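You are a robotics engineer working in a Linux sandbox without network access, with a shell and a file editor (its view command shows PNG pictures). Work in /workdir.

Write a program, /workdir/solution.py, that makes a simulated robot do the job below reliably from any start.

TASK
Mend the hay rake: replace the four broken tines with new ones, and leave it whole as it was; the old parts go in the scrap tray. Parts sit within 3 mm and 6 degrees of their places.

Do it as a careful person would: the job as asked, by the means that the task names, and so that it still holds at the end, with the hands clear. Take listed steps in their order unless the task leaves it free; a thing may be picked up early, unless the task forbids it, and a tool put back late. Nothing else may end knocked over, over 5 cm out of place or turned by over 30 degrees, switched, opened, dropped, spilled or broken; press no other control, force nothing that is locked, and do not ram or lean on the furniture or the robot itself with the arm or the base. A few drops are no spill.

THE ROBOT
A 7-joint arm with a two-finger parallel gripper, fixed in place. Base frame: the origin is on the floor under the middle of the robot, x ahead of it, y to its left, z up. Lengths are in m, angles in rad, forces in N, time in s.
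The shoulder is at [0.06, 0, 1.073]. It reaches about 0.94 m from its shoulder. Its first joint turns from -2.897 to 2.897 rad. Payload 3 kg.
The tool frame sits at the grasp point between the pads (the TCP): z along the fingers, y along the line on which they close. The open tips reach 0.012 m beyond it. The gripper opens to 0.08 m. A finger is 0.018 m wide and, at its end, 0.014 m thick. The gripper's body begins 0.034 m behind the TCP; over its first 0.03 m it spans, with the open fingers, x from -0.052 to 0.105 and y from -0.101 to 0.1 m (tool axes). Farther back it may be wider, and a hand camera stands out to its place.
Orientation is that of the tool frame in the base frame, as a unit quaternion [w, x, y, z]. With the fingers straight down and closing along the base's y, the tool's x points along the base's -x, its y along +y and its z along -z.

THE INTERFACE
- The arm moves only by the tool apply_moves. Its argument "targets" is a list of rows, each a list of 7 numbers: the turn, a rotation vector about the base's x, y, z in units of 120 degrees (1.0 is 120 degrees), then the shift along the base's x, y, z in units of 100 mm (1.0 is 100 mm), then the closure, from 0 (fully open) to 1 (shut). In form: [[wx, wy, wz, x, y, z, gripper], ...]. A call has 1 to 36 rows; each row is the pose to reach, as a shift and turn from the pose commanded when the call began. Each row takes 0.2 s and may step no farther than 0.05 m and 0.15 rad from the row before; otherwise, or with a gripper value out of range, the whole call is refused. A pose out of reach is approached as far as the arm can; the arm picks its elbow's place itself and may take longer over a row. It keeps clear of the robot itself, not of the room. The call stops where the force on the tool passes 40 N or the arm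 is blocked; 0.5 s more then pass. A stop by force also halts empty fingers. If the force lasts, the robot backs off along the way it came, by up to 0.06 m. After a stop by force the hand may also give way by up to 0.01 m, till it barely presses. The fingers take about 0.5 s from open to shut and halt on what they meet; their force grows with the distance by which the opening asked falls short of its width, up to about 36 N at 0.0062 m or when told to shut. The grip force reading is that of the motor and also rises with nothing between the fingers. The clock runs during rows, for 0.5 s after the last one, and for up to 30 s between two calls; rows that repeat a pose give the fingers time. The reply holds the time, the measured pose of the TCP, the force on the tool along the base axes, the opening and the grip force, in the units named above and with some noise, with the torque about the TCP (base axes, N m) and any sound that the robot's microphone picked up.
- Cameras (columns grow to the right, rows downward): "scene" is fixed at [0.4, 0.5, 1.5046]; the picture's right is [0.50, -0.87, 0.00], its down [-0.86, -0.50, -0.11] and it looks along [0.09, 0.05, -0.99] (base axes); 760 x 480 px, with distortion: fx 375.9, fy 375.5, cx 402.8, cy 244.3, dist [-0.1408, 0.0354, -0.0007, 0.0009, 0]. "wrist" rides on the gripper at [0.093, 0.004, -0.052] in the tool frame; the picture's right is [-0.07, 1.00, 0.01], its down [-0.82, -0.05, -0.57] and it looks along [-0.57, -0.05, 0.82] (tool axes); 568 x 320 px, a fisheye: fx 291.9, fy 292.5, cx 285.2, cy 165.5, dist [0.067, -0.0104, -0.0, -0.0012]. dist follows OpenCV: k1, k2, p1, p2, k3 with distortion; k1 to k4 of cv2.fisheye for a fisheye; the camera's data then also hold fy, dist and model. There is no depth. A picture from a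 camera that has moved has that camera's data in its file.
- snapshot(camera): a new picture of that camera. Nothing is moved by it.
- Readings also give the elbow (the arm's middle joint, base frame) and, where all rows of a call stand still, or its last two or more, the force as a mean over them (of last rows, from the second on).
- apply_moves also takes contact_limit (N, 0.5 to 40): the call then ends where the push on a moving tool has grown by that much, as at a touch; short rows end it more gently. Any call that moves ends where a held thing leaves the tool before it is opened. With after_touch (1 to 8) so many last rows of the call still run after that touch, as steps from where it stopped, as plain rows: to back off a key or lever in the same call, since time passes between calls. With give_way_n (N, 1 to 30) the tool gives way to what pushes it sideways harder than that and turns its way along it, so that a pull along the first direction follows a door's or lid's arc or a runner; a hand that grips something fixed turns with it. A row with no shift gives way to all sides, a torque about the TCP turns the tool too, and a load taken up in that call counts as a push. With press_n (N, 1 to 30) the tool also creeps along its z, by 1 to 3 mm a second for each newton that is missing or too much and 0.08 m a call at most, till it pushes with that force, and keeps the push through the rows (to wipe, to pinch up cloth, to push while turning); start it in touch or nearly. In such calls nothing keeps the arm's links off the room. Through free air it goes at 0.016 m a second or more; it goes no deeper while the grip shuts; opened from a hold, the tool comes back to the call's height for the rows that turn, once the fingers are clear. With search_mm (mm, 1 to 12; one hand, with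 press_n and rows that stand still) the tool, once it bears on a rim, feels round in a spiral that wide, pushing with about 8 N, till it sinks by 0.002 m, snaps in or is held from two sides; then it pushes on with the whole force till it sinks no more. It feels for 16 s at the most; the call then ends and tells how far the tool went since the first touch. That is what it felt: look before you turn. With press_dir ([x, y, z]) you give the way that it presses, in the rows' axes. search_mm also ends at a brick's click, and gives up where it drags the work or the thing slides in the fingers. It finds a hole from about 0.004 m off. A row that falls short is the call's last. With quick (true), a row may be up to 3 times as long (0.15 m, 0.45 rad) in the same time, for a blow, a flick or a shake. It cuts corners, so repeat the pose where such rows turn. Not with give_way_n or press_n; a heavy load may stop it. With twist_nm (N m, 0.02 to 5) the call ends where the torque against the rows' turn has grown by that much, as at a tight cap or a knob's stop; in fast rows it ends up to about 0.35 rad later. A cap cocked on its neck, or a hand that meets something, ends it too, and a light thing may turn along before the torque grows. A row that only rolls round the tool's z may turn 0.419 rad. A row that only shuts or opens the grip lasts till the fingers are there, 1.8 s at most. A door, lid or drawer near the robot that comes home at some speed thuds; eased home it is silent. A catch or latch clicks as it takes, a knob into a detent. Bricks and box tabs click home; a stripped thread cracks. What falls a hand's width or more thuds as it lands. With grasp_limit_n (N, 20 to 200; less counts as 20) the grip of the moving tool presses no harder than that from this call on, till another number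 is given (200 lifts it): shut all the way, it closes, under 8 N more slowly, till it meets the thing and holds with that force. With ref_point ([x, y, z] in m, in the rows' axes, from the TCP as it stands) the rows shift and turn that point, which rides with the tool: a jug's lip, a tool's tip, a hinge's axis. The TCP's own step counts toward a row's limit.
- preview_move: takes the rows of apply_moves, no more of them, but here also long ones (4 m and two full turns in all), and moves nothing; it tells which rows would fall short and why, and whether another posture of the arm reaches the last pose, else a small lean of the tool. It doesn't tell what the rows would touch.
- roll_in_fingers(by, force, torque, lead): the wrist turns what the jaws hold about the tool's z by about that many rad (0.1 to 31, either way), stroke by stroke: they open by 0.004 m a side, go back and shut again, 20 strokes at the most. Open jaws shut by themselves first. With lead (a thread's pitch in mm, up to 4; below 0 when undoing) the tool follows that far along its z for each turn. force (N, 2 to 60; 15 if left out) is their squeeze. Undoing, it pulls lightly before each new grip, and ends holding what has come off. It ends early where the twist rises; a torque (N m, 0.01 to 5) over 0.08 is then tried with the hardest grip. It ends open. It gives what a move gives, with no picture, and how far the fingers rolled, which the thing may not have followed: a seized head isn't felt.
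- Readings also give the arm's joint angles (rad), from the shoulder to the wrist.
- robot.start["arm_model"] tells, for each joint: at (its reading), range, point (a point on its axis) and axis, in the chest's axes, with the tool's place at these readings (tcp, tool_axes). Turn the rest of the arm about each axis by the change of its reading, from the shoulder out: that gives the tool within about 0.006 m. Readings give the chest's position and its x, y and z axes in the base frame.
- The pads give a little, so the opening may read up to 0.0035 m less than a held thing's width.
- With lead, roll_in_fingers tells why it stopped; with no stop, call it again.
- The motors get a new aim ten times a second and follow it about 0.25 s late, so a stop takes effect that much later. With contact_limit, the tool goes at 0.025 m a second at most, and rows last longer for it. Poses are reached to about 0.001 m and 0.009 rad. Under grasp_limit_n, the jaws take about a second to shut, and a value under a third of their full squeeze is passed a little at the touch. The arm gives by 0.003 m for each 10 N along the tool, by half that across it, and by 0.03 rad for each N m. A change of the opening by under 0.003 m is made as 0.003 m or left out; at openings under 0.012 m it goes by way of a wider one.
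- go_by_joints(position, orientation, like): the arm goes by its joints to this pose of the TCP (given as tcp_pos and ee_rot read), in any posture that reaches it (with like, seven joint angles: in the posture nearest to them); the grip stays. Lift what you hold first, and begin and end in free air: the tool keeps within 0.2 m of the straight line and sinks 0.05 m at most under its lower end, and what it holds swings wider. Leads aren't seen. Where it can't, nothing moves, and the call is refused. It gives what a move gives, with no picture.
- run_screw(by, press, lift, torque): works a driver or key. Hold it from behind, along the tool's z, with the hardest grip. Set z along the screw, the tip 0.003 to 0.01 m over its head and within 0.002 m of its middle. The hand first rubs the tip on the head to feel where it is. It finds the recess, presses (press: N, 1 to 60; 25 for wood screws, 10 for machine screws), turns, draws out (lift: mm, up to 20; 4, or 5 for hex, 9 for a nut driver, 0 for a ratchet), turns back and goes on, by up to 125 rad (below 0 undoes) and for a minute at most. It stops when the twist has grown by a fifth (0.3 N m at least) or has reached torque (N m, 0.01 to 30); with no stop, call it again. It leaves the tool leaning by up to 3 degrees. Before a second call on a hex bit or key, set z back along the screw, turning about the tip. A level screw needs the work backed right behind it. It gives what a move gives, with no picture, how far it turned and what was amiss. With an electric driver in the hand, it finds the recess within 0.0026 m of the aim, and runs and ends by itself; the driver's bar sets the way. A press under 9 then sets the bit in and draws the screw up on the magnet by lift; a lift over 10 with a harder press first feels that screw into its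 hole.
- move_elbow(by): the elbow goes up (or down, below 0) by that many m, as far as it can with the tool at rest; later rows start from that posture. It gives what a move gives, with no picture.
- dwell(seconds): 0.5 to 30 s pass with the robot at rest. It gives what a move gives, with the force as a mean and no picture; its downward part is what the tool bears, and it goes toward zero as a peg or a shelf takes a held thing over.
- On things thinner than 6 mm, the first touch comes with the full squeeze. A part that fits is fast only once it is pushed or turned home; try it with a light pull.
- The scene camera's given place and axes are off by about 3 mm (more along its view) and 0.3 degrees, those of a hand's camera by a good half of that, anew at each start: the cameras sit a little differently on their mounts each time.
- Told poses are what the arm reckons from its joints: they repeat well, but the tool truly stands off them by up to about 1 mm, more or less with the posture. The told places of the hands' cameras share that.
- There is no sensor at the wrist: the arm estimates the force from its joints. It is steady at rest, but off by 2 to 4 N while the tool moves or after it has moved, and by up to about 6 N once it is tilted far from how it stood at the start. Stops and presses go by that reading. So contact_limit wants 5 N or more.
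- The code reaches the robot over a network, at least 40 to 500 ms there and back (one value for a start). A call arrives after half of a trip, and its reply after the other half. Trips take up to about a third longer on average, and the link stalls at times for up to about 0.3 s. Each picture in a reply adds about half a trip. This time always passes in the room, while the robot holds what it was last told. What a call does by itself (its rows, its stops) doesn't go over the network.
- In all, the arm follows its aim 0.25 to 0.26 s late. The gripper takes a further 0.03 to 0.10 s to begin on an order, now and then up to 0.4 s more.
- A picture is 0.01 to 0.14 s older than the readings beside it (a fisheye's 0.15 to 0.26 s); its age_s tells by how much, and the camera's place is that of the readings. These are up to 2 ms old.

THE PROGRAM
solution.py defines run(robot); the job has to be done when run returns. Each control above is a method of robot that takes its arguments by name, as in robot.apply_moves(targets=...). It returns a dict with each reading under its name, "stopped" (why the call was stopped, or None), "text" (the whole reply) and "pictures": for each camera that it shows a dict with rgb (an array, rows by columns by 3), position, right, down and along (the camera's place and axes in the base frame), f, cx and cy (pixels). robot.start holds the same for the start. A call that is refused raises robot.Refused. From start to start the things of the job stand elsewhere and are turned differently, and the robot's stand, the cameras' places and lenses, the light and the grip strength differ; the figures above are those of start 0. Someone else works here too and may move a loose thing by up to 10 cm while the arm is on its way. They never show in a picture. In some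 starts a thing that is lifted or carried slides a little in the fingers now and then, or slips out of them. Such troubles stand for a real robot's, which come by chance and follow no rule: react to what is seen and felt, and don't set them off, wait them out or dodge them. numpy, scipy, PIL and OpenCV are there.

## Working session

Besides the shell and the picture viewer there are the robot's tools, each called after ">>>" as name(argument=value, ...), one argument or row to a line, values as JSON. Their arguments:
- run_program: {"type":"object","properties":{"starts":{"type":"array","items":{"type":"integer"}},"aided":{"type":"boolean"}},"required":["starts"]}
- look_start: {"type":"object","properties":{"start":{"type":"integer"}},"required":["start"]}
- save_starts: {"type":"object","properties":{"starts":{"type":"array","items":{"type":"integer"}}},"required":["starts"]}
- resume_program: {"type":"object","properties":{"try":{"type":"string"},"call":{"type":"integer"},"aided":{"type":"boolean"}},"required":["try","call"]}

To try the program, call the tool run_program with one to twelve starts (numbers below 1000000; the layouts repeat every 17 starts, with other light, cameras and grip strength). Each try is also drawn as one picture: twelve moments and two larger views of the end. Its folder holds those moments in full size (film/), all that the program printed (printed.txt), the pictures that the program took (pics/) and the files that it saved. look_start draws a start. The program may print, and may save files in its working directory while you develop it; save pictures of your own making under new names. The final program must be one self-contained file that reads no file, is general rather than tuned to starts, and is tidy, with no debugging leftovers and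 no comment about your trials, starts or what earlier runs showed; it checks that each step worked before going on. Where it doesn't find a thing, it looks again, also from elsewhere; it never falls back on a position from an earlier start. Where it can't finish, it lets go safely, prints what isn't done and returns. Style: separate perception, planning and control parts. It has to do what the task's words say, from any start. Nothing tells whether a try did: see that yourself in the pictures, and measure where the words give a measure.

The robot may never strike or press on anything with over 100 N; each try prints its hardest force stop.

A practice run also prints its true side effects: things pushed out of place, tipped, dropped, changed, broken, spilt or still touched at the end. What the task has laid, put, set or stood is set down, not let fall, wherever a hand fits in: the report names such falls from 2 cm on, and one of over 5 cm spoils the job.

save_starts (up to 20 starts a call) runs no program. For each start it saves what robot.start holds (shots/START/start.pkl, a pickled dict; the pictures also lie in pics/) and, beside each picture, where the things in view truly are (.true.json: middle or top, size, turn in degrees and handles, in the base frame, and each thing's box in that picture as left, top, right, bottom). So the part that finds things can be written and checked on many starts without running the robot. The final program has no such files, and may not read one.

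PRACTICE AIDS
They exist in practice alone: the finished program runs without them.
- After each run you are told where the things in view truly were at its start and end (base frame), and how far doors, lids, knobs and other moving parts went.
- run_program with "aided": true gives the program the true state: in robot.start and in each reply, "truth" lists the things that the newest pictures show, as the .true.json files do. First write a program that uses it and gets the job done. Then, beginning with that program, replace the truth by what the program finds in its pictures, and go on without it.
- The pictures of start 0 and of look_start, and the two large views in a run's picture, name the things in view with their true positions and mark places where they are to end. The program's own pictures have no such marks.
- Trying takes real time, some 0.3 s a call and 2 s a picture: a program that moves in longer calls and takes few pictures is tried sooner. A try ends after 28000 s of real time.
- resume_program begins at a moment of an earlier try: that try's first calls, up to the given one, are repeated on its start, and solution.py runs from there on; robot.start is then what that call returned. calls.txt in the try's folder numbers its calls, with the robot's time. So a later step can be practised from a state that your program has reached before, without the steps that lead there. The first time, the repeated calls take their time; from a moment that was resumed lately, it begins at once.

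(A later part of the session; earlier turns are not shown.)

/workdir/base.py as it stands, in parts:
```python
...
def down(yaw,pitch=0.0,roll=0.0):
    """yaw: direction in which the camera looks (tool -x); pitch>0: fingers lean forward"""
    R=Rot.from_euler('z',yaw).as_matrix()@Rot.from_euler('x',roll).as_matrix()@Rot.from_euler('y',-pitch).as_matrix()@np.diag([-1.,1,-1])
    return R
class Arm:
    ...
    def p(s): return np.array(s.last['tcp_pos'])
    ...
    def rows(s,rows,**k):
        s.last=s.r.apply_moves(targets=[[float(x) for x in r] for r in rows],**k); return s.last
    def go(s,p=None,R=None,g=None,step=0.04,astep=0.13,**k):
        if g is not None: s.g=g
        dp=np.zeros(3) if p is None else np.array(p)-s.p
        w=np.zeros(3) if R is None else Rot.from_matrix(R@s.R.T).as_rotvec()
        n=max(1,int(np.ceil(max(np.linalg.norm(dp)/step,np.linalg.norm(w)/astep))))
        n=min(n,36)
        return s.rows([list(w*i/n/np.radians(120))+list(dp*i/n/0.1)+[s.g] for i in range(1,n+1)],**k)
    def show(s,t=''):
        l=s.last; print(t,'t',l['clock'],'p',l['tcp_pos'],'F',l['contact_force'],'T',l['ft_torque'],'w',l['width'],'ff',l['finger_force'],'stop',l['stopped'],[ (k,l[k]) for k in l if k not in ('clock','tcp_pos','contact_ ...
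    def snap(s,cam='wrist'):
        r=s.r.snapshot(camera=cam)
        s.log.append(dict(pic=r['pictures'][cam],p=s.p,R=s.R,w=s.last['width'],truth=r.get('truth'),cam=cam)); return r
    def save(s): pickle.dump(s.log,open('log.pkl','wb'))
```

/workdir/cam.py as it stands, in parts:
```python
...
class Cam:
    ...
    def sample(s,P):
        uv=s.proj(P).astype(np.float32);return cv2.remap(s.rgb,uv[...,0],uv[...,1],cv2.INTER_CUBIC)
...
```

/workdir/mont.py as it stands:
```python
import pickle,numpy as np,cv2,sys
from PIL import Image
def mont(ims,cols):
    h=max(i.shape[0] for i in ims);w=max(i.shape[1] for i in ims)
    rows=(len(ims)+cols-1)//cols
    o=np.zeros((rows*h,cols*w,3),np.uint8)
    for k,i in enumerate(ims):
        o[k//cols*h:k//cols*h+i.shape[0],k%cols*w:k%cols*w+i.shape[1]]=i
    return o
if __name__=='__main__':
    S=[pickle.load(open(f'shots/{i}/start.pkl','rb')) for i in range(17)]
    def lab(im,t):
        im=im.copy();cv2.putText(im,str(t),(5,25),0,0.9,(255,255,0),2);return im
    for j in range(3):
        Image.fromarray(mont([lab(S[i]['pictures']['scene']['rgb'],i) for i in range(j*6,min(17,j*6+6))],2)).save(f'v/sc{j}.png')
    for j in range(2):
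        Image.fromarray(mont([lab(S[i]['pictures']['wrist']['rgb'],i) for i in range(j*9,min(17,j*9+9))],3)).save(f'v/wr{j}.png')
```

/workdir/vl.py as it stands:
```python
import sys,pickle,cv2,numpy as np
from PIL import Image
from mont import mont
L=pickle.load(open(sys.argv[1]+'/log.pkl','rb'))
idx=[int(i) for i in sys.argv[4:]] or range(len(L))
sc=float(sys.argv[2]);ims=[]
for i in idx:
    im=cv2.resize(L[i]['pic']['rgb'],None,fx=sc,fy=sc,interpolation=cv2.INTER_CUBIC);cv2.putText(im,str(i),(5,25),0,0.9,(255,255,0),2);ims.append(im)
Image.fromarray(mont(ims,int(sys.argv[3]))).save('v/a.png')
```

>>> run_program(
  starts=[3],
  aided=true,
)

```text
start 3: the program ran to its end; ended at 12 s after 7 calls; force stops 0; side effects: none; picture: runs/004_start3/film.png
truly, at the start (base frame, m): tine middle [0.189, 0.732, 0.814], turned -46.0 degrees; tine middle [0.364, 0.332, 0.801], turned -88.0 degrees; tine middle [0.243, 0.677, 0.814], turned -46.0 degrees; tine middle [0.27, 0.649, 0.814], turned -46.0 degrees; tine middle [0.383, 0.295, 0.801], turned 42.0 degrees; tine middle [0.401, 0.257, 0.801], turned -37.0 degrees; tine middle [0.351, 0.565, 0.814], turned -46.0 degrees; tine middle [0.378, 0.537, 0.814], turned -46.0 degrees; tine middle [0.405, 0.51, 0.814], turned -46.0 degrees; tine middle [0.419, 0.22, 0.801], turned 18.0 degrees; tine middle [0.459, 0.454, 0.814], turned -46.0 degrees; tine middle [0.486, 0.426, 0.814], turned -46.0 degrees; broken tine middle [0.216, 0.705, 0.795], turned -46.0 degrees; broken tine middle [0.297, 0.621, 0.795], turned -46.0 degrees; broken tine middle [0.324, 0.593, 0.795], turned -46.0 degrees; broken tine middle [0.432, 0.482, 0.795], turned -46.0 degrees
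truly, at the end (base frame, m): tine middle [0.189, 0.732, 0.814], turned -46.0 degrees; tine middle [0.364, 0.332, 0.801], turned -88.0 degrees; tine middle [0.243, 0.677, 0.814], turned -46.0 degrees; tine middle [0.27, 0.649, 0.814], turned -46.0 degrees; tine middle [0.383, 0.295, 0.801], turned 42.0 degrees; tine middle [0.351, 0.565, 0.814], turned -46.0 degrees; tine middle [0.378, 0.537, 0.814], turned -46.0 degrees; tine middle [0.405, 0.51, 0.814], turned -46.0 degrees; tine middle [0.459, 0.454, 0.814], turned -46.0 degrees; tine middle [0.486, 0.426, 0.814], turned -46.0 degrees; broken tine middle [0.216, 0.705, 0.795], turned -46.0 degrees; broken tine middle [0.297, 0.621, 0.795], turned -46.0 degrees; broken tine middle [0.324, 0.593, 0.795], turned -46.0 degrees; broken tine middle [0.432, 0.482, 0.795], turned -46.0 degrees; scrap tray top [0.157, 0.575, 0.749], turned 134.0 degrees; leaflet middle [0.413, 0.771, 0.872], turned -55.0 degrees
 t 7.6 p [0.3392, 0.533, 1.0456] F [2.8, 0.3, 0.9] T [-0.13, 0.21, 0.34] w 0.0119 ff 0.1 stop None [('mean force', [3.22, -0.35, 0.31]), ("joints allow a turn about the tool's z of", [2.793, -4.363])]
[2.787, -0.525, -1.768, 2.145, -2.524, 0.101, 0.45]
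 t 12.1 p [0.3344, 0.5163, 1.0563] F [3.5, 0.4, -0.4] T [-0.19, 0.17, 0.45] w 0.0239 ff 0.0 stop None [('mean force', [3.42, 0.44, -0.34]), ("joints allow a turn about the tool's z of", [1.222, -6.109])]
```

```bash
cd /workdir; cat > m2.py <<'E'
from cam import *;import pickle
from PIL import Image
L=pickle.load(open('runs/004_start3/log.pkl','rb'))
ims=[]
for l,ax in zip(L,(0,1)):
    C=Cam(l['pic']);r=0.0003
    s,z=np.meshgrid(np.arange(-0.12,0.135,r),np.arange(-0.22,0.03,r))
    im=C.sample(l['p']+s[...,None]*l['R'][:,ax]+z[...,None]*l['R'][:,2]);o=im.copy()
    for zz in np.arange(-0.22,0.03,0.02):
        y=int(round((zz+0.22)/r));cv2.line(im,(0,y),(1000,y),(0,255,255),1);cv2.putText(o,'%.2f'%zz,(0,y),0,0.5,(0,255,255))
    for zz in np.arange(-0.12,0.135,0.02):
        y=int(round((zz+0.12)/r));cv2.line(im,(y,0),(y,1000),(0,255,255),1);cv2.putText(o,'%.2f'%zz,(y,20),0,0.45,(0,255,255))
    ims.append(cv2.addWeighted(im,0.3,o,0.7,0))
Image.fromarray(np.hstack(ims)).save('v/a.png')
E
python3 m2.py
```

```text
(no output)
```

View /workdir/v/a.png

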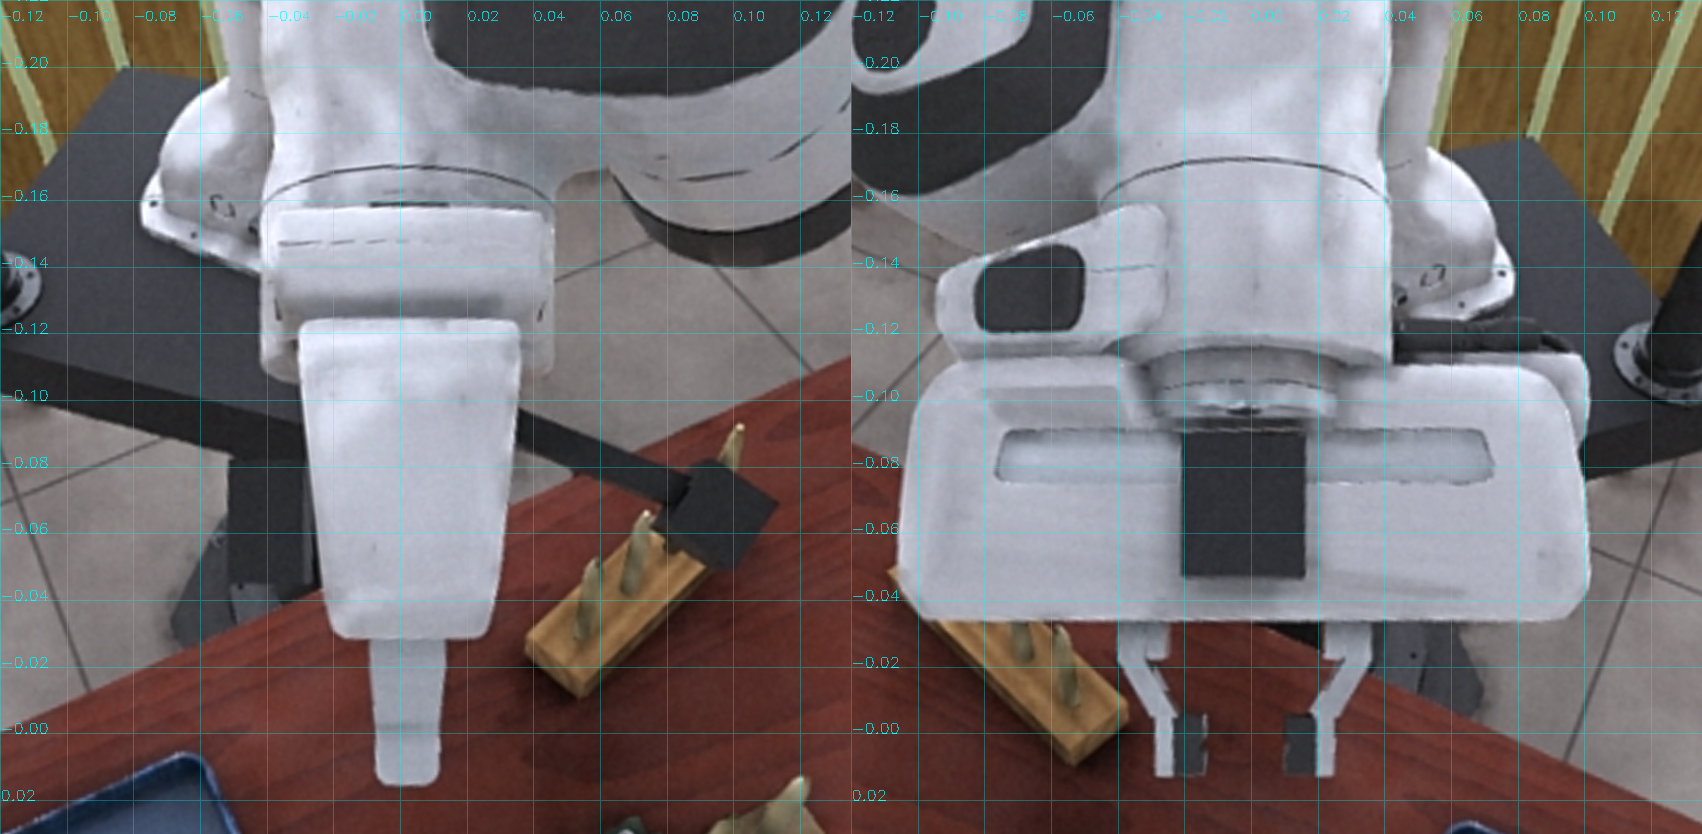

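```bash
cd /workdir; cat > clr.py <<'E'
from base import *
def boxes(w):
    h=w/2
    B=[((-.019,-.101,-.05),(.019,.1,-.034)),((-.023,-.101,-.065),(.023,.1,-.05)),((-.027,-.101,-.085),(.027,.1,-.065)),((-.032,-.101,-.11),(.032,.1,-.085)),
       ((-.052,-.017,-.083),(0,.017,-.044)),((.077,-.018,-.085),(.115,.02,-.047)),((0,-.008,-.1),(.09,.008,-.07)),((-.046,-.09,-.3),(.046,.05,-.105))]
    for s in (1,-1):
        for z0,z1,y0,y1,x in ((-.006,.012,0,.0145,.009),(-.011,-.006,.008,.018,.0095),(-.016,-.011,.01,.022,.01),(-.034,-.016,.01,.026,.0105)):
            y=sorted([s*(h+y0),s*(h+y1)]);B.append(((-x,y[0],z0),(x,y[1],z1)))
    return np.array(B)
def clear(B,P,r):
    d=np.maximum(B[None,:,0]-P[:,None],P[:,None]-B[None,:,1])
    sd=np.linalg.norm(np.maximum(d,0),axis=-1)+np.minimum(d.max(-1),0)
    return (sd.min(1)-r).min()
z=np.arange(0,.0861,.002);r=np.interp(z,[0,.06,.074,.086],[.006,.006,.005,.002])
P=np.concatenate([np.stack([0*z,0*z+k*.039,z],1) for k in (-4,-3,-2,-1,1,2,3,4)]);r=np.tile(r,8)
B=boxes(.024)
cor=np.array([[b[i,0],b[j,1],b[k,2]] for b in B for i in (0,1) for j in (0,1) for k in (0,1)])
print('   ',' '.join('%4d'%t for t in range(-50,65,5)))
for psi in range(0,100,10):
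    row=[];lo=[]
    for th in range(-50,65,5):
        R=down(np.radians(psi),np.radians(th)); tcp=np.array([0,0,.036-.008])-.003*R[:,2]
        row.append(clear(B,(P-tcp)@R,r)*1000);lo.append((cor@R.T+tcp)[:,2].min()*1000+30)
    print('%3d'%psi,' '.join('%4.0f'%x for x in row))
print('low',' '.join('%4.0f'%x for x in lo))
E
python3 clr.py
```

```text
     -50  -45  -40  -35  -30  -25  -20  -15  -10   -5    0    5   10   15   20   25   30   35   40   45   50   55   60
  0    1   -0   -2   -3   -5   -6   -9  -12  -13  -12  -12  -12  -13  -12   -9   -6   -5   -3   -2   -0    1    2    3
 10   -5   -6   -8  -10  -13  -13  -12  -12  -13  -13  -12  -13  -13  -12  -12  -13  -13  -10   -8   -6   -5   -3   -2
 20  -13  -13  -13  -14  -13  -13  -12  -12  -12  -13  -11  -13  -12  -12  -12  -13  -13  -14  -13  -13  -13  -11   -9
 30  -14  -14  -12  -13  -13  -13  -13  -13  -12   -9   -6   -9  -12  -13  -13  -13  -13  -13  -12  -14  -14  -14  -14
 40  -13  -13  -13  -13  -13  -14  -13  -11   -9   -6   -1   -6   -9  -11  -13  -14  -13  -13  -13  -13  -13  -14  -16
 50  -16  -14  -14  -14  -13  -13  -10  -10   -6   -2    3   -2   -6  -10  -10  -13  -13  -14  -14  -14  -16  -17  -17
 60  -15  -14  -14  -13  -13  -11  -11   -7   -3   -3   -2   -1   -3   -7  -11  -11  -13  -13  -14  -14  -15  -15  -17
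 70  -14  -13  -14  -12  -11  -11  -10   -9   -9   -8   -7   -7   -6   -5  -10  -11  -11  -12  -14  -13  -16  -17  -25
 80  -18  -13  -13  -13  -15  -15  -15  -14  -14  -13  -12   -9   -5   -4   -8  -11  -12  -12  -13  -13  -18  -22  -23
 90  -21  -20  -18  -15  -16  -18  -20  -19  -19  -16  -13   -9  -13  -19  -22  -24  -24  -24  -24  -24  -22  -23  -24
low   45   45   45   45   46   46   46   47   48   48   49   48   48   47   46   46   44   33   22   12    2   -8  -17
```

```bash
cd /workdir; sed -i "s/,\[ (k,l\[k\]) for k in l if k not in ('clock',/,[ (k,l[k]) for k in l if not k.startswith('joints allow') and k not in ('clock',/" base.py; cat > e3.py <<'E'
def run(robot):
    a=Arm(robot)
    T=robot.start['truth']
    br=sorted([t for t in T if t['name']=='broken tine'],key=lambda t:t['centre'][0])
    foot=br[0]['foot_top_z'][0]
    rk=np.array(sorted([t['centre'] for t in T if abs(t['foot_top_z'][0]-foot)<0.002]));rk[:,2]=0
    new=np.array(sorted([t['centre'] for t in T if t['name']=='tine' and abs(t['foot_top_z'][0]-foot)>0.005]))
    k=np.polyfit(np.arange(12),rk,1);seat=lambda i:k[1]+k[0]*i
    sc=np.linalg.norm(k[0])/0.04;u=k[0]/np.linalg.norm(k[0]); n=np.array([-u[1],u[0],0]);Z=np.array([0,0,1.])
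    yaw=np.arctan2(n[1],n[0]); bar=foot+0.014*sc; tip=foot+0.1*sc; ct=bar+0.036*sc
    print('bar',bar,'tip',tip,'ct',ct,'seat',seat(9))
    tray=np.array([.157,.575,.749])
    a.go(tray+0.2*Z-0.08*n,down(yaw,-0.2));r=a.snap()
    for t in r['truth']:
        if 'tine' not in t['name']: print(t)
    R=down(yaw+np.radians(52));S=seat(9)
    a.go(S+Z*(tip+0.05),R,g=1-0.026/0.08)
    a.go(S+Z*(tip-0.025),R);a.go(S+Z*(tip-0.025),R);a.show('above');a.snap()
    for h in (0.018,0.014,0.01,0.005,0.0,-0.004):
        a.go(S+Z*(ct+h),R,contact_limit=6);a.show('down %g'%h)
        a.go(g=1);a.show('  shut')
        if h>-0.004: a.go(g=1-0.026/0.08)
    a.snap()
    for i in range(10):
        a.rows([[0,0,0,0,0,0.02,1]]);a.show('pull')
    a.go(S+Z*(tip+0.06),R);a.show('up');a.snap()
    a.go(S+Z*(tip+0.06),down(yaw));a.snap()
    # lay in tray
    th=np.radians(48);Rt=down(yaw+np.pi/2,-th)
    L=ct-0.004-foot
    P=tray+Z*(L*np.cos(th)+0.006*np.sin(th))
    a.go(P+0.15*Z,Rt);a.show('over');print(a.last['joint angles']);a.snap()
    a.go(P+0.02*Z,Rt);a.go(P-0.003*Z,Rt,contact_limit=5);a.show('tray');a.snap();a.snap('scene')
    a.go(g=0.65);a.show('open');print(a.last['text']);a.go(P+0.17*Z,Rt);a.snap()
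    # new tine
    N=new[0].copy();N[2]+=0.05*sc-0.028
    d=new[3]-new[0];Rb=down(np.arctan2(d[1],d[0])+np.pi/2)
    a.go(N+0.1*Z,Rb,g=1-0.026/0.08);a.go(N+0.05*Z,Rb);a.go(N+0.05*Z,Rb);a.snap()
    Rb=down(np.arctan2(d[1],d[0])+np.pi/2+np.radians(52))
    a.go(N+0.05*Z,Rb);a.go(N+0.05*Z,Rb);a.snap()
    a.go(N,Rb,contact_limit=6);a.show('at new');a.go(g=1);a.show('shut');a.snap()
    for i in range(5):
        a.rows([[0,0,0,0,0,0.03,1]]);a.show('pull')
    a.go(N+0.14*Z,Rb);a.snap()
    L=0.1*sc-0.028
    a.go(S+Z*(tip+L+0.02),R);a.go(S+Z*(bar+L+0.02),R);a.go(S+Z*(bar+L+0.02),R);a.snap()
    a.go(S+Z*(bar+L+0.004),R);a.go(S+Z*(bar+L+0.004),R);a.snap();a.show('pre')
    for i in range(14):
        a.rows([[0,0,0,0,0,-0.02,1]]);a.show('push %d'%(2*i-2))
        if a.last['stopped']: break
    a.snap();a.go(g=0.68);a.go(a.p+0.08*Z);a.snap();a.snap('scene')
    a.save()
E
cat base.py e3.py > solution.py
```

```text
(no output)
```

>>> run_program(
  starts=[3],
  aided=true,
)

```text
start 3: the program ran to its end; ended at 84 s after 90 calls; force stops 0; side effects: none; picture: runs/005_start3/film.png
truly, at the start (base frame, m): tine middle [0.189, 0.732, 0.814], turned -46.0 degrees; tine middle [0.364, 0.332, 0.801], turned -88.0 degrees; tine middle [0.243, 0.677, 0.814], turned -46.0 degrees; tine middle [0.27, 0.649, 0.814], turned -46.0 degrees; tine middle [0.383, 0.295, 0.801], turned 42.0 degrees; tine middle [0.401, 0.257, 0.801], turned -37.0 degrees; tine middle [0.351, 0.565, 0.814], turned -46.0 degrees; tine middle [0.378, 0.537, 0.814], turned -46.0 degrees; tine middle [0.405, 0.51, 0.814], turned -46.0 degrees; tine middle [0.419, 0.22, 0.801], turned 18.0 degrees; tine middle [0.459, 0.454, 0.814], turned -46.0 degrees; tine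 middle [0.486, 0.426, 0.814], turned -46.0 degrees; broken tine middle [0.216, 0.705, 0.795], turned -46.0 degrees; broken tine middle [0.297, 0.621, 0.795], turned -46.0 degrees; broken tine middle [0.324, 0.593, 0.795], turned -46.0 degrees; broken tine middle [0.432, 0.482, 0.795], turned -46.0 degrees
truly, at the end (base frame, m): tine middle [0.189, 0.732, 0.814], turned -46.0 degrees; tine middle [0.432, 0.482, 0.814], turned -71.0 degrees; tine middle [0.243, 0.677, 0.814], turned -46.0 degrees; tine middle [0.27, 0.649, 0.814], turned -46.0 degrees; tine middle [0.383, 0.295, 0.801], turned 42.0 degrees; tine middle [0.351, 0.565, 0.814], turned -46.0 degrees; tine middle [0.378, 0.537, 0.814], turned -46.0 degrees; tine middle [0.405, 0.51, 0.814], turned -46.0 degrees; tine middle [0.459, 0.454, 0.814], turned -46.0 degrees; tine middle [0.486, 0.426, 0.814], turned -46.0 degrees; broken tine middle [0.216, 0.705, 0.795], turned -46.0 degrees; broken tine middle [0.297, 0.621, 0.795], turned -46.0 degrees; broken tine middle [0.324, 0.593, 0.795], turned -46.0 degrees; broken tine middle [0.163, 0.571, 0.754], turned 44.0 degrees; scrap tray top [0.157, 0.575, 0.749], turned 134.0 degrees; tine block middle [0.392, 0.276, 0.757], turned -64.0 degrees
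0]]
at new t 57.2 p [0.3637, 0.3323, 0.8208] F [0.4, 0.0, 1.7] T [0.01, 0.01, 0.11] w 0.0254 ff 0.0 stop None []
shut t 58.2 p [0.3637, 0.3322, 0.8209] F [0.3, 0.0, 1.7] T [0.02, -0.01, 0.1] w 0.0104 ff 44.8 stop None [('mean force', [0.31, 0.11, 1.54])]
pull t 59.2 p [0.3636, 0.332, 0.8239] F [-0.1, -0.3, -0.9] T [0.06, 0.05, 0.13] w 0.0104 ff 44.9 stop None []
pull t 60.0 p [0.3637, 0.3318, 0.8268] F [0.4, -0.4, -1.9] T [0.03, 0.05, 0.06] w 0.0104 ff 44.9 stop None []
pull t 60.8 p [0.3637, 0.332, 0.8301] F [0.1, 0.7, -1.4] T [0.02, 0.06, 0.07] w 0.0104 ff 44.7 stop None []
pull t 61.6 p [0.3636, 0.332, 0.833] F [0.8, 1.2, -1.3] T [-0.11, 0.1, 0.03] w 0.0104 ff 44.8 stop None []
pull t 62.4 p [0.3637, 0.332, 0.8359] F [0.4, 0.9, -2.1] T [-0.04, 0.13, 0.0] w 0.0104 ff 45.0 stop None []
pre t 69.3 p [0.4319, 0.4824, 0.8507] F [0.3, -1.0, 0.3] T [0.04, 0.04, 0.09] w 0.0104 ff 45.3 stop None []
push -2 t 70.3 p [0.4314, 0.4815, 0.849] F [0.5, 0.0, 0.9] T [-0.02, 0.17, 0.08] w 0.0104 ff 45.2 stop None []
push 0 t 71.2 p [0.4315, 0.4817, 0.8469] F [0.8, 0.9, 0.7] T [-0.07, 0.0, 0.14] w 0.0104 ff 44.6 stop None []
push 2 t 72.0 p [0.4314, 0.4819, 0.8446] F [-0.2, 0.8, 0.2] T [-0.17, -0.02, 0.15] w 0.0104 ff 44.9 stop None []
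push 4 t 72.8 p [0.4315, 0.4818, 0.8431] F [-0.3, 0.4, 1.1] T [-0.2, -0.05, 0.04] w 0.0104 ff 45.1 stop None []
push 6 t 73.6 p [0.4314, 0.4819, 0.8413] F [-0.9, -0.1, 1.3] T [-0.23, -0.06, 0.04] w 0.0104 ff 45.2 stop None []
push 8 t 74.5 p [0.4315, 0.4818, 0.8392] F [-0.4, 0.2, 1.2] T [-0.14, 0.0, 0.1] w 0.0104 ff 45.4 stop None []
push 10 t 75.3 p [0.4315, 0.482, 0.837] F [-0.6, -0.3, 0.7] T [-0.05, -0.06, 0.0] w 0.0104 ff 45.3 stop None []
push 12 t 76.1 p [0.4316, 0.4821, 0.8349] F [-0.1, -0.3, 2.5] T [0.04, 0.13, -0.01] w 0.0104 ff 44.9 stop None []
push 14 t 76.9 p [0.4318, 0.4823, 0.8349] F [-0.4, -0.7, 4.6] T [0.01, 0.16, 0.01] w 0.0104 ff 45.3 stop None []
push 16 t 77.7 p [0.432, 0.4826, 0.8348] F [-1.2, -2.2, 8.9] T [-0.1, 0.23, 0.02] w 0.0104 ff 44.9 stop None []
push 18 t 78.5 p [0.432, 0.4825, 0.8347] F [-1.4, -1.9, 12.1] T [-0.11, 0.26, 0.01] w 0.0104 ff 44.9 stop None []
push 20 t 79.3 p [0.4321, 0.4825, 0.8347] F [-2.3, -3.0, 16.3] T [-0.14, 0.28, 0.02] w 0.0104 ff 44.8 stop None []
push 22 t 80.1 p [0.4322, 0.4827, 0.835] F [-3.1, -4.1, 20.3] T [-0.21, 0.32, 0.01] w 0.0104 ff 44.9 stop None []
push 24 t 80.9 p [0.432, 0.4823, 0.8339] F [-4.0, -6.3, 22.7] T [-0.15, 0.3, 0.05] w 0.0104 ff 45.2 stop None [('heard', 'snap')]
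```

```bash
cd /workdir; head -33 runs/005_start3/printed.txt | cut -c1-220; python3 vl.py runs/005_start3 1 3 1 2 4 6 8 9 11 13 14 15 16 0
```

```text
bar 0.7785762244572351 tip 0.8619730318373935 ct 0.8134865159186967 seat [0.432      0.48177622 0.        ]
above t 6.5 p [0.4316, 0.4819, 0.8369] F [1.1, -0.3, -0.6] T [-0.09, 0.24, -0.08] w 0.0259 ff 0.1 stop None []
down 0.018 t 7.5 p [0.4327, 0.4819, 0.8318] F [0.5, -0.2, 1.0] T [-0.01, -0.15, 0.06] w 0.0259 ff 0.1 stop None []
  shut t 8.7 p [0.4323, 0.4819, 0.8316] F [-0.2, -0.7, 1.4] T [0.03, -0.11, 0.1] w 0.0073 ff 45.0 stop None [('mean force', [0.13, -0.52, 1.25])]
down 0.014 t 10.5 p [0.4324, 0.482, 0.8269] F [0.1, -0.3, 2.0] T [-0.01, 0.07, 0.16] w 0.0263 ff 0.1 stop None []
  shut t 11.5 p [0.4324, 0.4821, 0.827] F [0.3, -0.3, 2.0] T [0.0, 0.03, 0.15] w 0.0097 ff 44.7 stop None [('mean force', [0.18, -0.21, 2.0])]
down 0.01 t 13.3 p [0.4319, 0.4811, 0.8241] F [1.0, 0.1, 1.2] T [0.02, 0.16, 0.18] w 0.0257 ff 0.2 stop None []
  shut t 14.3 p [0.4319, 0.4815, 0.8244] F [1.1, -0.6, 3.2] T [-0.06, 0.01, 0.17] w 0.0098 ff 45.2 stop None [('mean force', [0.9, -0.33, 2.26])]
down 0.005 t 16.1 p [0.432, 0.4814, 0.8191] F [0.0, -0.5, 0.0] T [0.02, 0.07, 0.16] w 0.0259 ff 0.1 stop None []
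  shut t 17.1 p [0.4323, 0.4813, 0.8192] F [0.5, -0.2, 0.2] T [0.0, 0.09, 0.11] w 0.01 ff 44.9 stop None [('mean force', [0.37, -0.32, 0.02])]
down 0 t 18.9 p [0.4317, 0.482, 0.8135] F [1.4, -0.3, 1.4] T [0.02, 0.21, 0.07] w 0.026 ff 0.1 stop None []
  shut t 19.9 p [0.4323, 0.4816, 0.8136] F [0.2, 0.3, 1.7] T [0.04, 0.24, 0.08] w 0.0102 ff 45.1 stop None [('mean force', [0.63, 0.05, 1.61])]
down -0.004 t 21.7 p [0.4315, 0.4824, 0.8096] F [0.7, -0.5, 1.3] T [0.19, 0.22, 0.09] w 0.0262 ff 0.1 stop None []
  shut t 22.7 p [0.432, 0.4822, 0.8096] F [1.6, -0.5, 0.8] T [0.11, 0.26, 0.03] w 0.0114 ff 44.8 stop None [('mean force', [1.15, -0.51, 0.77])]
pull t 23.7 p [0.432, 0.4822, 0.8097] F [2.1, 0.8, -4.2] T [0.16, 0.23, 0.01] w 0.0114 ff 45.0 stop None []
pull t 24.5 p [0.432, 0.4821, 0.8097] F [1.4, 0.6, -7.7] T [0.16, 0.23, 0.01] w 0.0114 ff 45.0 stop None []
pull t 25.3 p [0.432, 0.4821, 0.8097] F [1.8, 1.0, -13.4] T [0.19, 0.23, 0.02] w 0.0114 ff 44.8 stop None []
pull t 26.8 p [0.4324, 0.482, 0.8172] F [1.8, 2.3, 1.5] T [0.07, 0.21, -0.08] w 0.0114 ff 45.3 stop None [('heard', 'pop')]
pull t 27.6 p [0.4322, 0.4819, 0.8172] F [2.8, 3.9, -2.3] T [0.14, 0.14, -0.06] w 0.0114 ff 45.6 stop None []
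pull t 28.7 p [0.4319, 0.482, 0.8196] F [1.6, 0.5, -1.1] T [0.21, 0.09, 0.02] w 0.0114 ff 44.7 stop None []
pull t 29.5 p [0.4318, 0.4816, 0.8216] F [2.7, 1.8, -2.3] T [0.28, 0.03, -0.05] w 0.0114 ff 44.9 stop None []
pull t 31.1 p [0.4318, 0.4817, 0.8249] F [0.3, -0.7, -1.0] T [0.06, 0.07, -0.04] w 0.0114 ff 44.9 stop None []
pull t 31.8 p [0.4319, 0.4816, 0.8273] F [-0.3, -0.4, -1.0] T [-0.06, -0.02, 0.04] w 0.0114 ff 45.1 stop None []
pull t 32.6 p [0.4319, 0.4816, 0.8291] F [0.4, -0.4, -0.7] T [-0.09, 0.08, -0.11] w 0.0114 ff 45.5 stop None []
up t 33.9 p [0.4321, 0.482, 0.9218] F [0.1, -2.0, -0.2] T [0.18, 0.07, 0.03] w 0.0114 ff 45.0 stop None []
over t 39.5 p [0.1574, 0.5743, 0.933] F [0.6, -1.2, 0.5] T [0.01, 0.1, 0.13] w 0.0114 ff 45.4 stop None []
[1.361, 0.66, 0.293, 1.531, -0.665, 1.703, -0.51]
tray t 42.6 p [0.157, 0.5754, 0.7805] F [-0.9, 0.2, 1.3] T [0.0, 0.03, 0.1] w 0.0114 ff 44.6 stop None []
open t 44.0 p [0.1574, 0.5753, 0.7806] F [-1.0, 0.4, 1.2] T [-0.02, 0.02, 0.09] w 0.0284 ff 0.2 stop None [('mean force', [-1.03, 0.24, 1.32])]
clock: 44.0
tcp_pos: [0.1574, 0.5753, 0.7806]
ee_rot: [0.16, 0.841, -0.357, 0.375]
contact_force: [-1.0, 0.4, 1.2]
```

View /workdir/v/a.png

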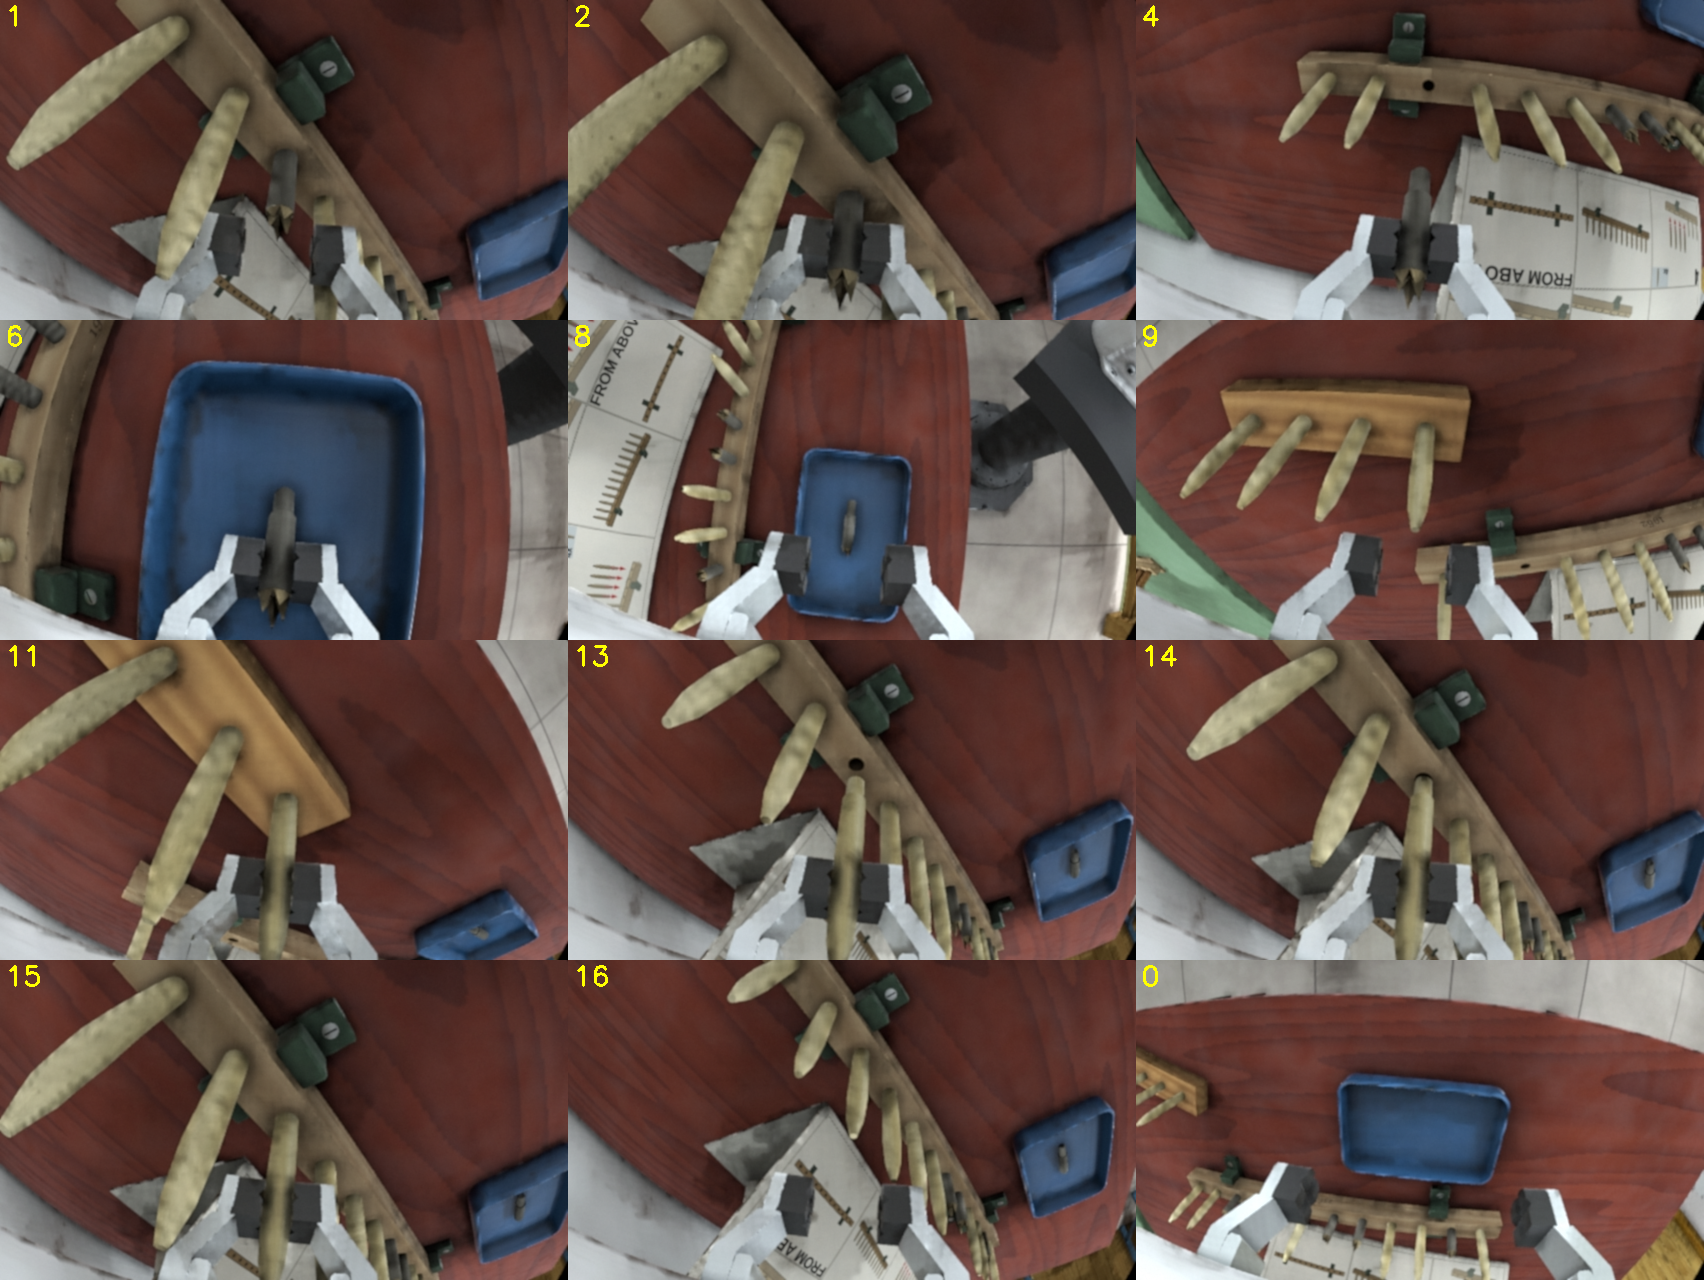

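```bash
cd /workdir; sed -n '62,73p' runs/005_start3/calls.txt | tr '\n' ';'; cat > e4.py <<'E'
def run(robot):
    a=Arm(robot);a.g=1;Z=np.array([0,0,1.])
    P=a.p.copy();P[:2]=[0.4319,0.4821];R=a.R
    for ax in (0,1):
      for o in (-0.002,-0.0013,0.0013,0.002):
        Q=P+R[:,ax]*o
        a.go(a.p+0.015*Z);a.go(Q,R);a.go(Q,R);e=(a.p-P)@R
        a.go(Q-0.019*Z,R,contact_limit=6);a.show('off %s'%np.round(e[:2]*1000,1))
    Q=P+R[:,0]*0.003
    a.go(a.p+0.015*Z);a.go(Q,R);a.go(Q,R)
    a.go(Q-0.019*Z,R,contact_limit=6);a.show('x3')
    a.rows([[0,0,0,0,0,0,1]]*10,press_n=12,search_mm=5);a.show('search');print(a.last['text'][:300])
    a.rows([[0,0,0,0,0,0,1]]*10,press_n=30);a.show('press')
    a.rows([[0,0,0,0,0,0,1]]*2);a.show('rest')
    a.go(g=0.68);a.show('open');a.go(a.p+0.08*Z);a.snap()
    # does the groove centre a fixed tine?
    for o in (0,0.0015,0.003,0.005):
        Q=P+R[:,0]*o;Q[2]=0.833
        a.go(Q+0.04*Z,R);a.go(Q,R);a.go(Q,R);a.show('pre %g'%o);a.go(g=1);a.go();a.show('shut');a.go(g=0.68)
    a.go(a.p+0.08*Z)
    a.save()
E
cat base.py e4.py > solution.py
```

```text
62 62.4 s apply_moves;63 63.8 s apply_moves;64 63.9 s snapshot;65 65.5 s apply_moves;66 66.8 s apply_moves;67 67.6 s apply_moves;68 67.7 s snapshot;69 68.5 s apply_moves;70 69.3 s apply_moves;71 69.5 s snapshot;72 70.3 s apply_moves;73 71.2 s apply_moves;
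```

>>> resume_program(
  try="005_start3",
  call=70,
)

```text
start 3: the program ran to its end; ended at 150 s after 67 calls; force stops 0; side effects: none; picture: runs/006_start3/film.png
truly, at the start (base frame, m): tine middle [0.189, 0.732, 0.814], turned -46.0 degrees; tine middle [0.364, 0.332, 0.801], turned -88.0 degrees; tine middle [0.243, 0.677, 0.814], turned -46.0 degrees; tine middle [0.27, 0.649, 0.814], turned -46.0 degrees; tine middle [0.383, 0.295, 0.801], turned 42.0 degrees; tine middle [0.401, 0.257, 0.801], turned -37.0 degrees; tine middle [0.351, 0.565, 0.814], turned -46.0 degrees; tine middle [0.378, 0.537, 0.814], turned -46.0 degrees; tine middle [0.405, 0.51, 0.814], turned -46.0 degrees; tine middle [0.419, 0.22, 0.801], turned 18.0 degrees; tine middle [0.459, 0.454, 0.814], turned -46.0 degrees; tine middle [0.486, 0.426, 0.814], turned -46.0 degrees; broken tine middle [0.216, 0.705, 0.795], turned -46.0 degrees; broken tine middle [0.297, 0.621, 0.795], turned -46.0 degrees; broken tine middle [0.324, 0.593, 0.795], turned -46.0 degrees; broken tine middle [0.432, 0.482, 0.795], turned -46.0 degrees
truly, at the end (base frame, m): tine middle [0.189, 0.732, 0.814], turned -46.0 degrees; tine middle [0.427, 0.536, 0.751], turned 19.0 degrees; tine middle [0.243, 0.677, 0.814], turned -46.0 degrees; tine middle [0.27, 0.649, 0.814], turned -46.0 degrees; tine middle [0.383, 0.295, 0.801], turned 42.0 degrees; tine middle [0.351, 0.565, 0.814], turned -46.0 degrees; tine middle [0.378, 0.537, 0.814], turned -46.0 degrees; tine middle [0.405, 0.51, 0.814], turned -46.0 degrees; tine middle [0.459, 0.454, 0.814], turned -46.0 degrees; tine middle [0.486, 0.426, 0.814], turned -46.0 degrees; broken tine middle [0.216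, 0.705, 0.795], turned -46.0 degrees; broken tine middle [0.297, 0.621, 0.795], turned -46.0 degrees; broken tine middle [0.324, 0.593, 0.795], turned -46.0 degrees; broken tine middle [0.163, 0.571, 0.754], turned 44.0 degrees; scrap tray top [0.157, 0.575, 0.749], turned 134.0 degrees; tine block middle [0.392, 0.276, 0.757], turned -64.0 degrees
ool changed by as much as was asked; the commanded pose now lies on the row's line, as far along as the tool got")]
x3 t 102.2 p [0.4327, 0.4796, 0.8499] F [1.2, -0.4, 1.3] T [0.03, 0.09, 0.17] w 0.0106 ff 45.3 stop stopped in row 1: the force on the tool changed by as much as was asked; the commanded pose now lies on the row's line, as far along as the tool got [('stopped in row 1', "the force on the tool changed by as much as was asked; the commanded pose now lies on the row's line, as far along as the tool got")]
search t 119.2 p [0.4339, 0.485, 0.8487] F [-4.9, 0.5, 5.7] T [-0.02, 0.14, 0.01] w 0.0107 ff 44.9 stop None [('mean force', [0.75, -0.77, 7.94]), ('the tool went since the first touch', [0.0012, 0.005, -0.0014])]
clock: 119.2
tcp_pos: [0.4339, 0.485, 0.8487]
ee_rot: [0.004, 0.744, -0.668, -0.001]
contact_force: [-4.9, 0.5, 5.7]
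mean force: [0.75, -0.77, 7.94]
ft_torque: [-0.02, 0.14, 0.01]
width: 0.0107
finger_force: 44.9
joint angles: [0.796, 0.51, 0.12, 1.976, -0.091, 0.667, -0.707]
elbow: [0.2109, 0.1681,
press t 121.8 p [0.4343, 0.4883, 0.8476] F [-6.1, 1.1, 30.5] T [-0.21, 0.62, -0.04] w 0.0108 ff 45.2 stop None [('mean force', [-6.47, 0.09, 27.3])]
rest t 122.8 p [0.4343, 0.4885, 0.8475] F [-6.4, 1.4, 30.6] T [-0.21, 0.63, -0.06] w 0.0108 ff 45.1 stop None [('mean force', [-6.33, 1.16, 30.77])]
open t 124.4 p [0.4344, 0.4888, 0.8473] F [0.2, -0.6, 1.2] T [0.14, -0.01, 0.14] w 0.0256 ff 0.1 stop None [('mean force', [-0.02, -0.53, 1.39])]
pre 0 t 128.7 p [0.4321, 0.4823, 0.8314] F [0.5, -0.5, 0.4] T [0.04, 0.13, 0.07] w 0.0256 ff 0.0 stop None []
shut t 130.5 p [0.4321, 0.4823, 0.8314] F [0.6, -0.5, 0.5] T [0.02, 0.14, 0.06] w 0.0 ff 35.3 stop None [('mean force', [0.65, -0.49, 0.47])]
pre 0.0015 t 135.0 p [0.4315, 0.481, 0.833] F [0.9, 0.8, 1.5] T [-0.07, 0.19, 0.02] w 0.026 ff 0.1 stop None []
shut t 136.8 p [0.4324, 0.4807, 0.8331] F [0.8, 0.4, 0.5] T [-0.07, 0.17, 0.01] w 0.0 ff 34.8 stop None [('mean force', [0.92, 0.38, 0.43])]
pre 0.003 t 140.2 p [0.4321, 0.4784, 0.8337] F [-0.1, -0.1, -0.2] T [0.0, -0.03, -0.02] w 0.026 ff 0.2 stop None []
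shut t 142.0 p [0.4319, 0.4785, 0.8325] F [0.0, -0.7, 0.0] T [0.12, 0.0, 0.05] w 0.0 ff 34.7 stop None [('mean force', [-0.02, -0.74, 0.04])]
pre 0.005 t 145.6 p [0.4317, 0.4764, 0.8316] F [1.0, 0.5, -0.1] T [-0.08, 0.2, 0.12] w 0.026 ff 0.0 stop None []
shut t 147.4 p [0.4317, 0.4764, 0.8316] F [1.0, 0.5, -0.1] T [-0.08, 0.19, 0.13] w 0.0 ff 34.7 stop None [('mean force', [0.94, 0.57, -0.11])]
```

```bash
cd /workdir; head -8 runs/006_start3/printed.txt | cut -c1-150; sed -i "s/if not k.startswith('joints allow')/if not k.startswith(('joints allow','stopped in'))/; s/'stop',l\['stopped'\]/'stop',str(l['stopped'])[:50]/" base.py
```

```text
off [-2.4  0.2] t 73.0 p [0.4315, 0.4845, 0.8505] F [-0.6, 0.7, 1.4] T [-0.21, 0.07, -0.02] w 0.0104 ff 45.6 stop stopped in row 1: the force on the t
off [-1.7  0.5] t 77.0 p [0.4318, 0.4833, 0.8353] F [0.7, -0.5, 1.9] T [-0.02, 0.11, 0.09] w 0.0104 ff 44.9 stop stopped in row 1: the force on the to
off [1.5 0.1] t 80.5 p [0.4322, 0.4807, 0.8504] F [1.0, -0.4, 1.6] T [-0.12, 0.03, 0.07] w 0.0104 ff 44.9 stop stopped in row 1: the force on the tool
off [2.6 0.6] t 84.0 p [0.4315, 0.4798, 0.8503] F [0.5, -0.1, 1.4] T [-0.09, 0.11, 0.08] w 0.0104 ff 45.1 stop stopped in row 1: the force on the tool
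off [-0.1 -2.5] t 87.4 p [0.4344, 0.4827, 0.8502] F [0.8, -0.2, 2.2] T [-0.08, 0.12, -0.02] w 0.0104 ff 45.2 stop stopped in row 1: the force on the t
off [ 0.8 -1.5] t 91.0 p [0.4328, 0.4824, 0.8499] F [0.0, -1.5, 3.3] T [-0.04, 0.19, 0.01] w 0.0104 ff 45.3 stop stopped in row 1: the force on the to
off [-0.7  1.6] t 95.2 p [0.4304, 0.4827, 0.8501] F [0.7, -0.9, 2.6] T [0.07, 0.06, 0.03] w 0.0104 ff 45.4 stop stopped in row 1: the force on the too
off [0.4 1.5] t 98.7 p [0.4296, 0.4822, 0.8499] F [0.1, 0.4, 2.2] T [-0.01, -0.02, 0.15] w 0.0106 ff 45.3 stop stopped in row 1: the force on the tool
```

```bash
cd /workdir; cat > e5.py <<'E'
def run(robot):
    a=Arm(robot);Z=np.array([0,0,1.])
    P=np.array([0.432,0.482,0.811]);R=down(np.radians(44+52))
    def sh(t):
        l=a.last;print(t,np.round((a.p-P)@R*1000,1),'F',np.round(np.array(l['contact_force'])@R,1),'rot',np.round(Rot.from_matrix(R.T@a.R).as_rotvec(),3),l['width'],l.get('heard'),l['stopped'])
    a.go(P+0.1*Z,R,g=0.68)
    for ax,o in ((0,0),(0,0.0015),(0,0.003),(0,-0.0015),(0,-0.003),(0,0.0045),(1,0.002),(1,-0.002)):
        Q=P+R[:,ax]*o
        a.go(Q+0.04*Z,R);a.go(Q,R);a.go(Q,R);sh('pre %d %g'%(ax,o));a.go(g=1);a.go();sh('  shut')
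        a.rows([[0,0,0,0,0,0,1]]*8,give_way_n=2);sh('  give')
        a.go(g=0.68)
    a.go(a.p+0.1*Z)
    N=np.array([.364,.332,.821]);P=N;R=down(np.radians(26+52))
    Q=N+R[:,0]*0.003
    a.go(Q+0.1*Z,R);a.go(Q,R);a.go(Q,R);sh('new');a.go(g=1);a.go();sh('shut');a.go(a.p+0.05*Z);sh('up');r=a.snap()
    print(a.p,[t for t in r['truth'] if t['centre'][2]>0.83 or 'block' in t['name']])
    a.save()
E
cat base.py e5.py > solution.py
```

```text
(no output)
```

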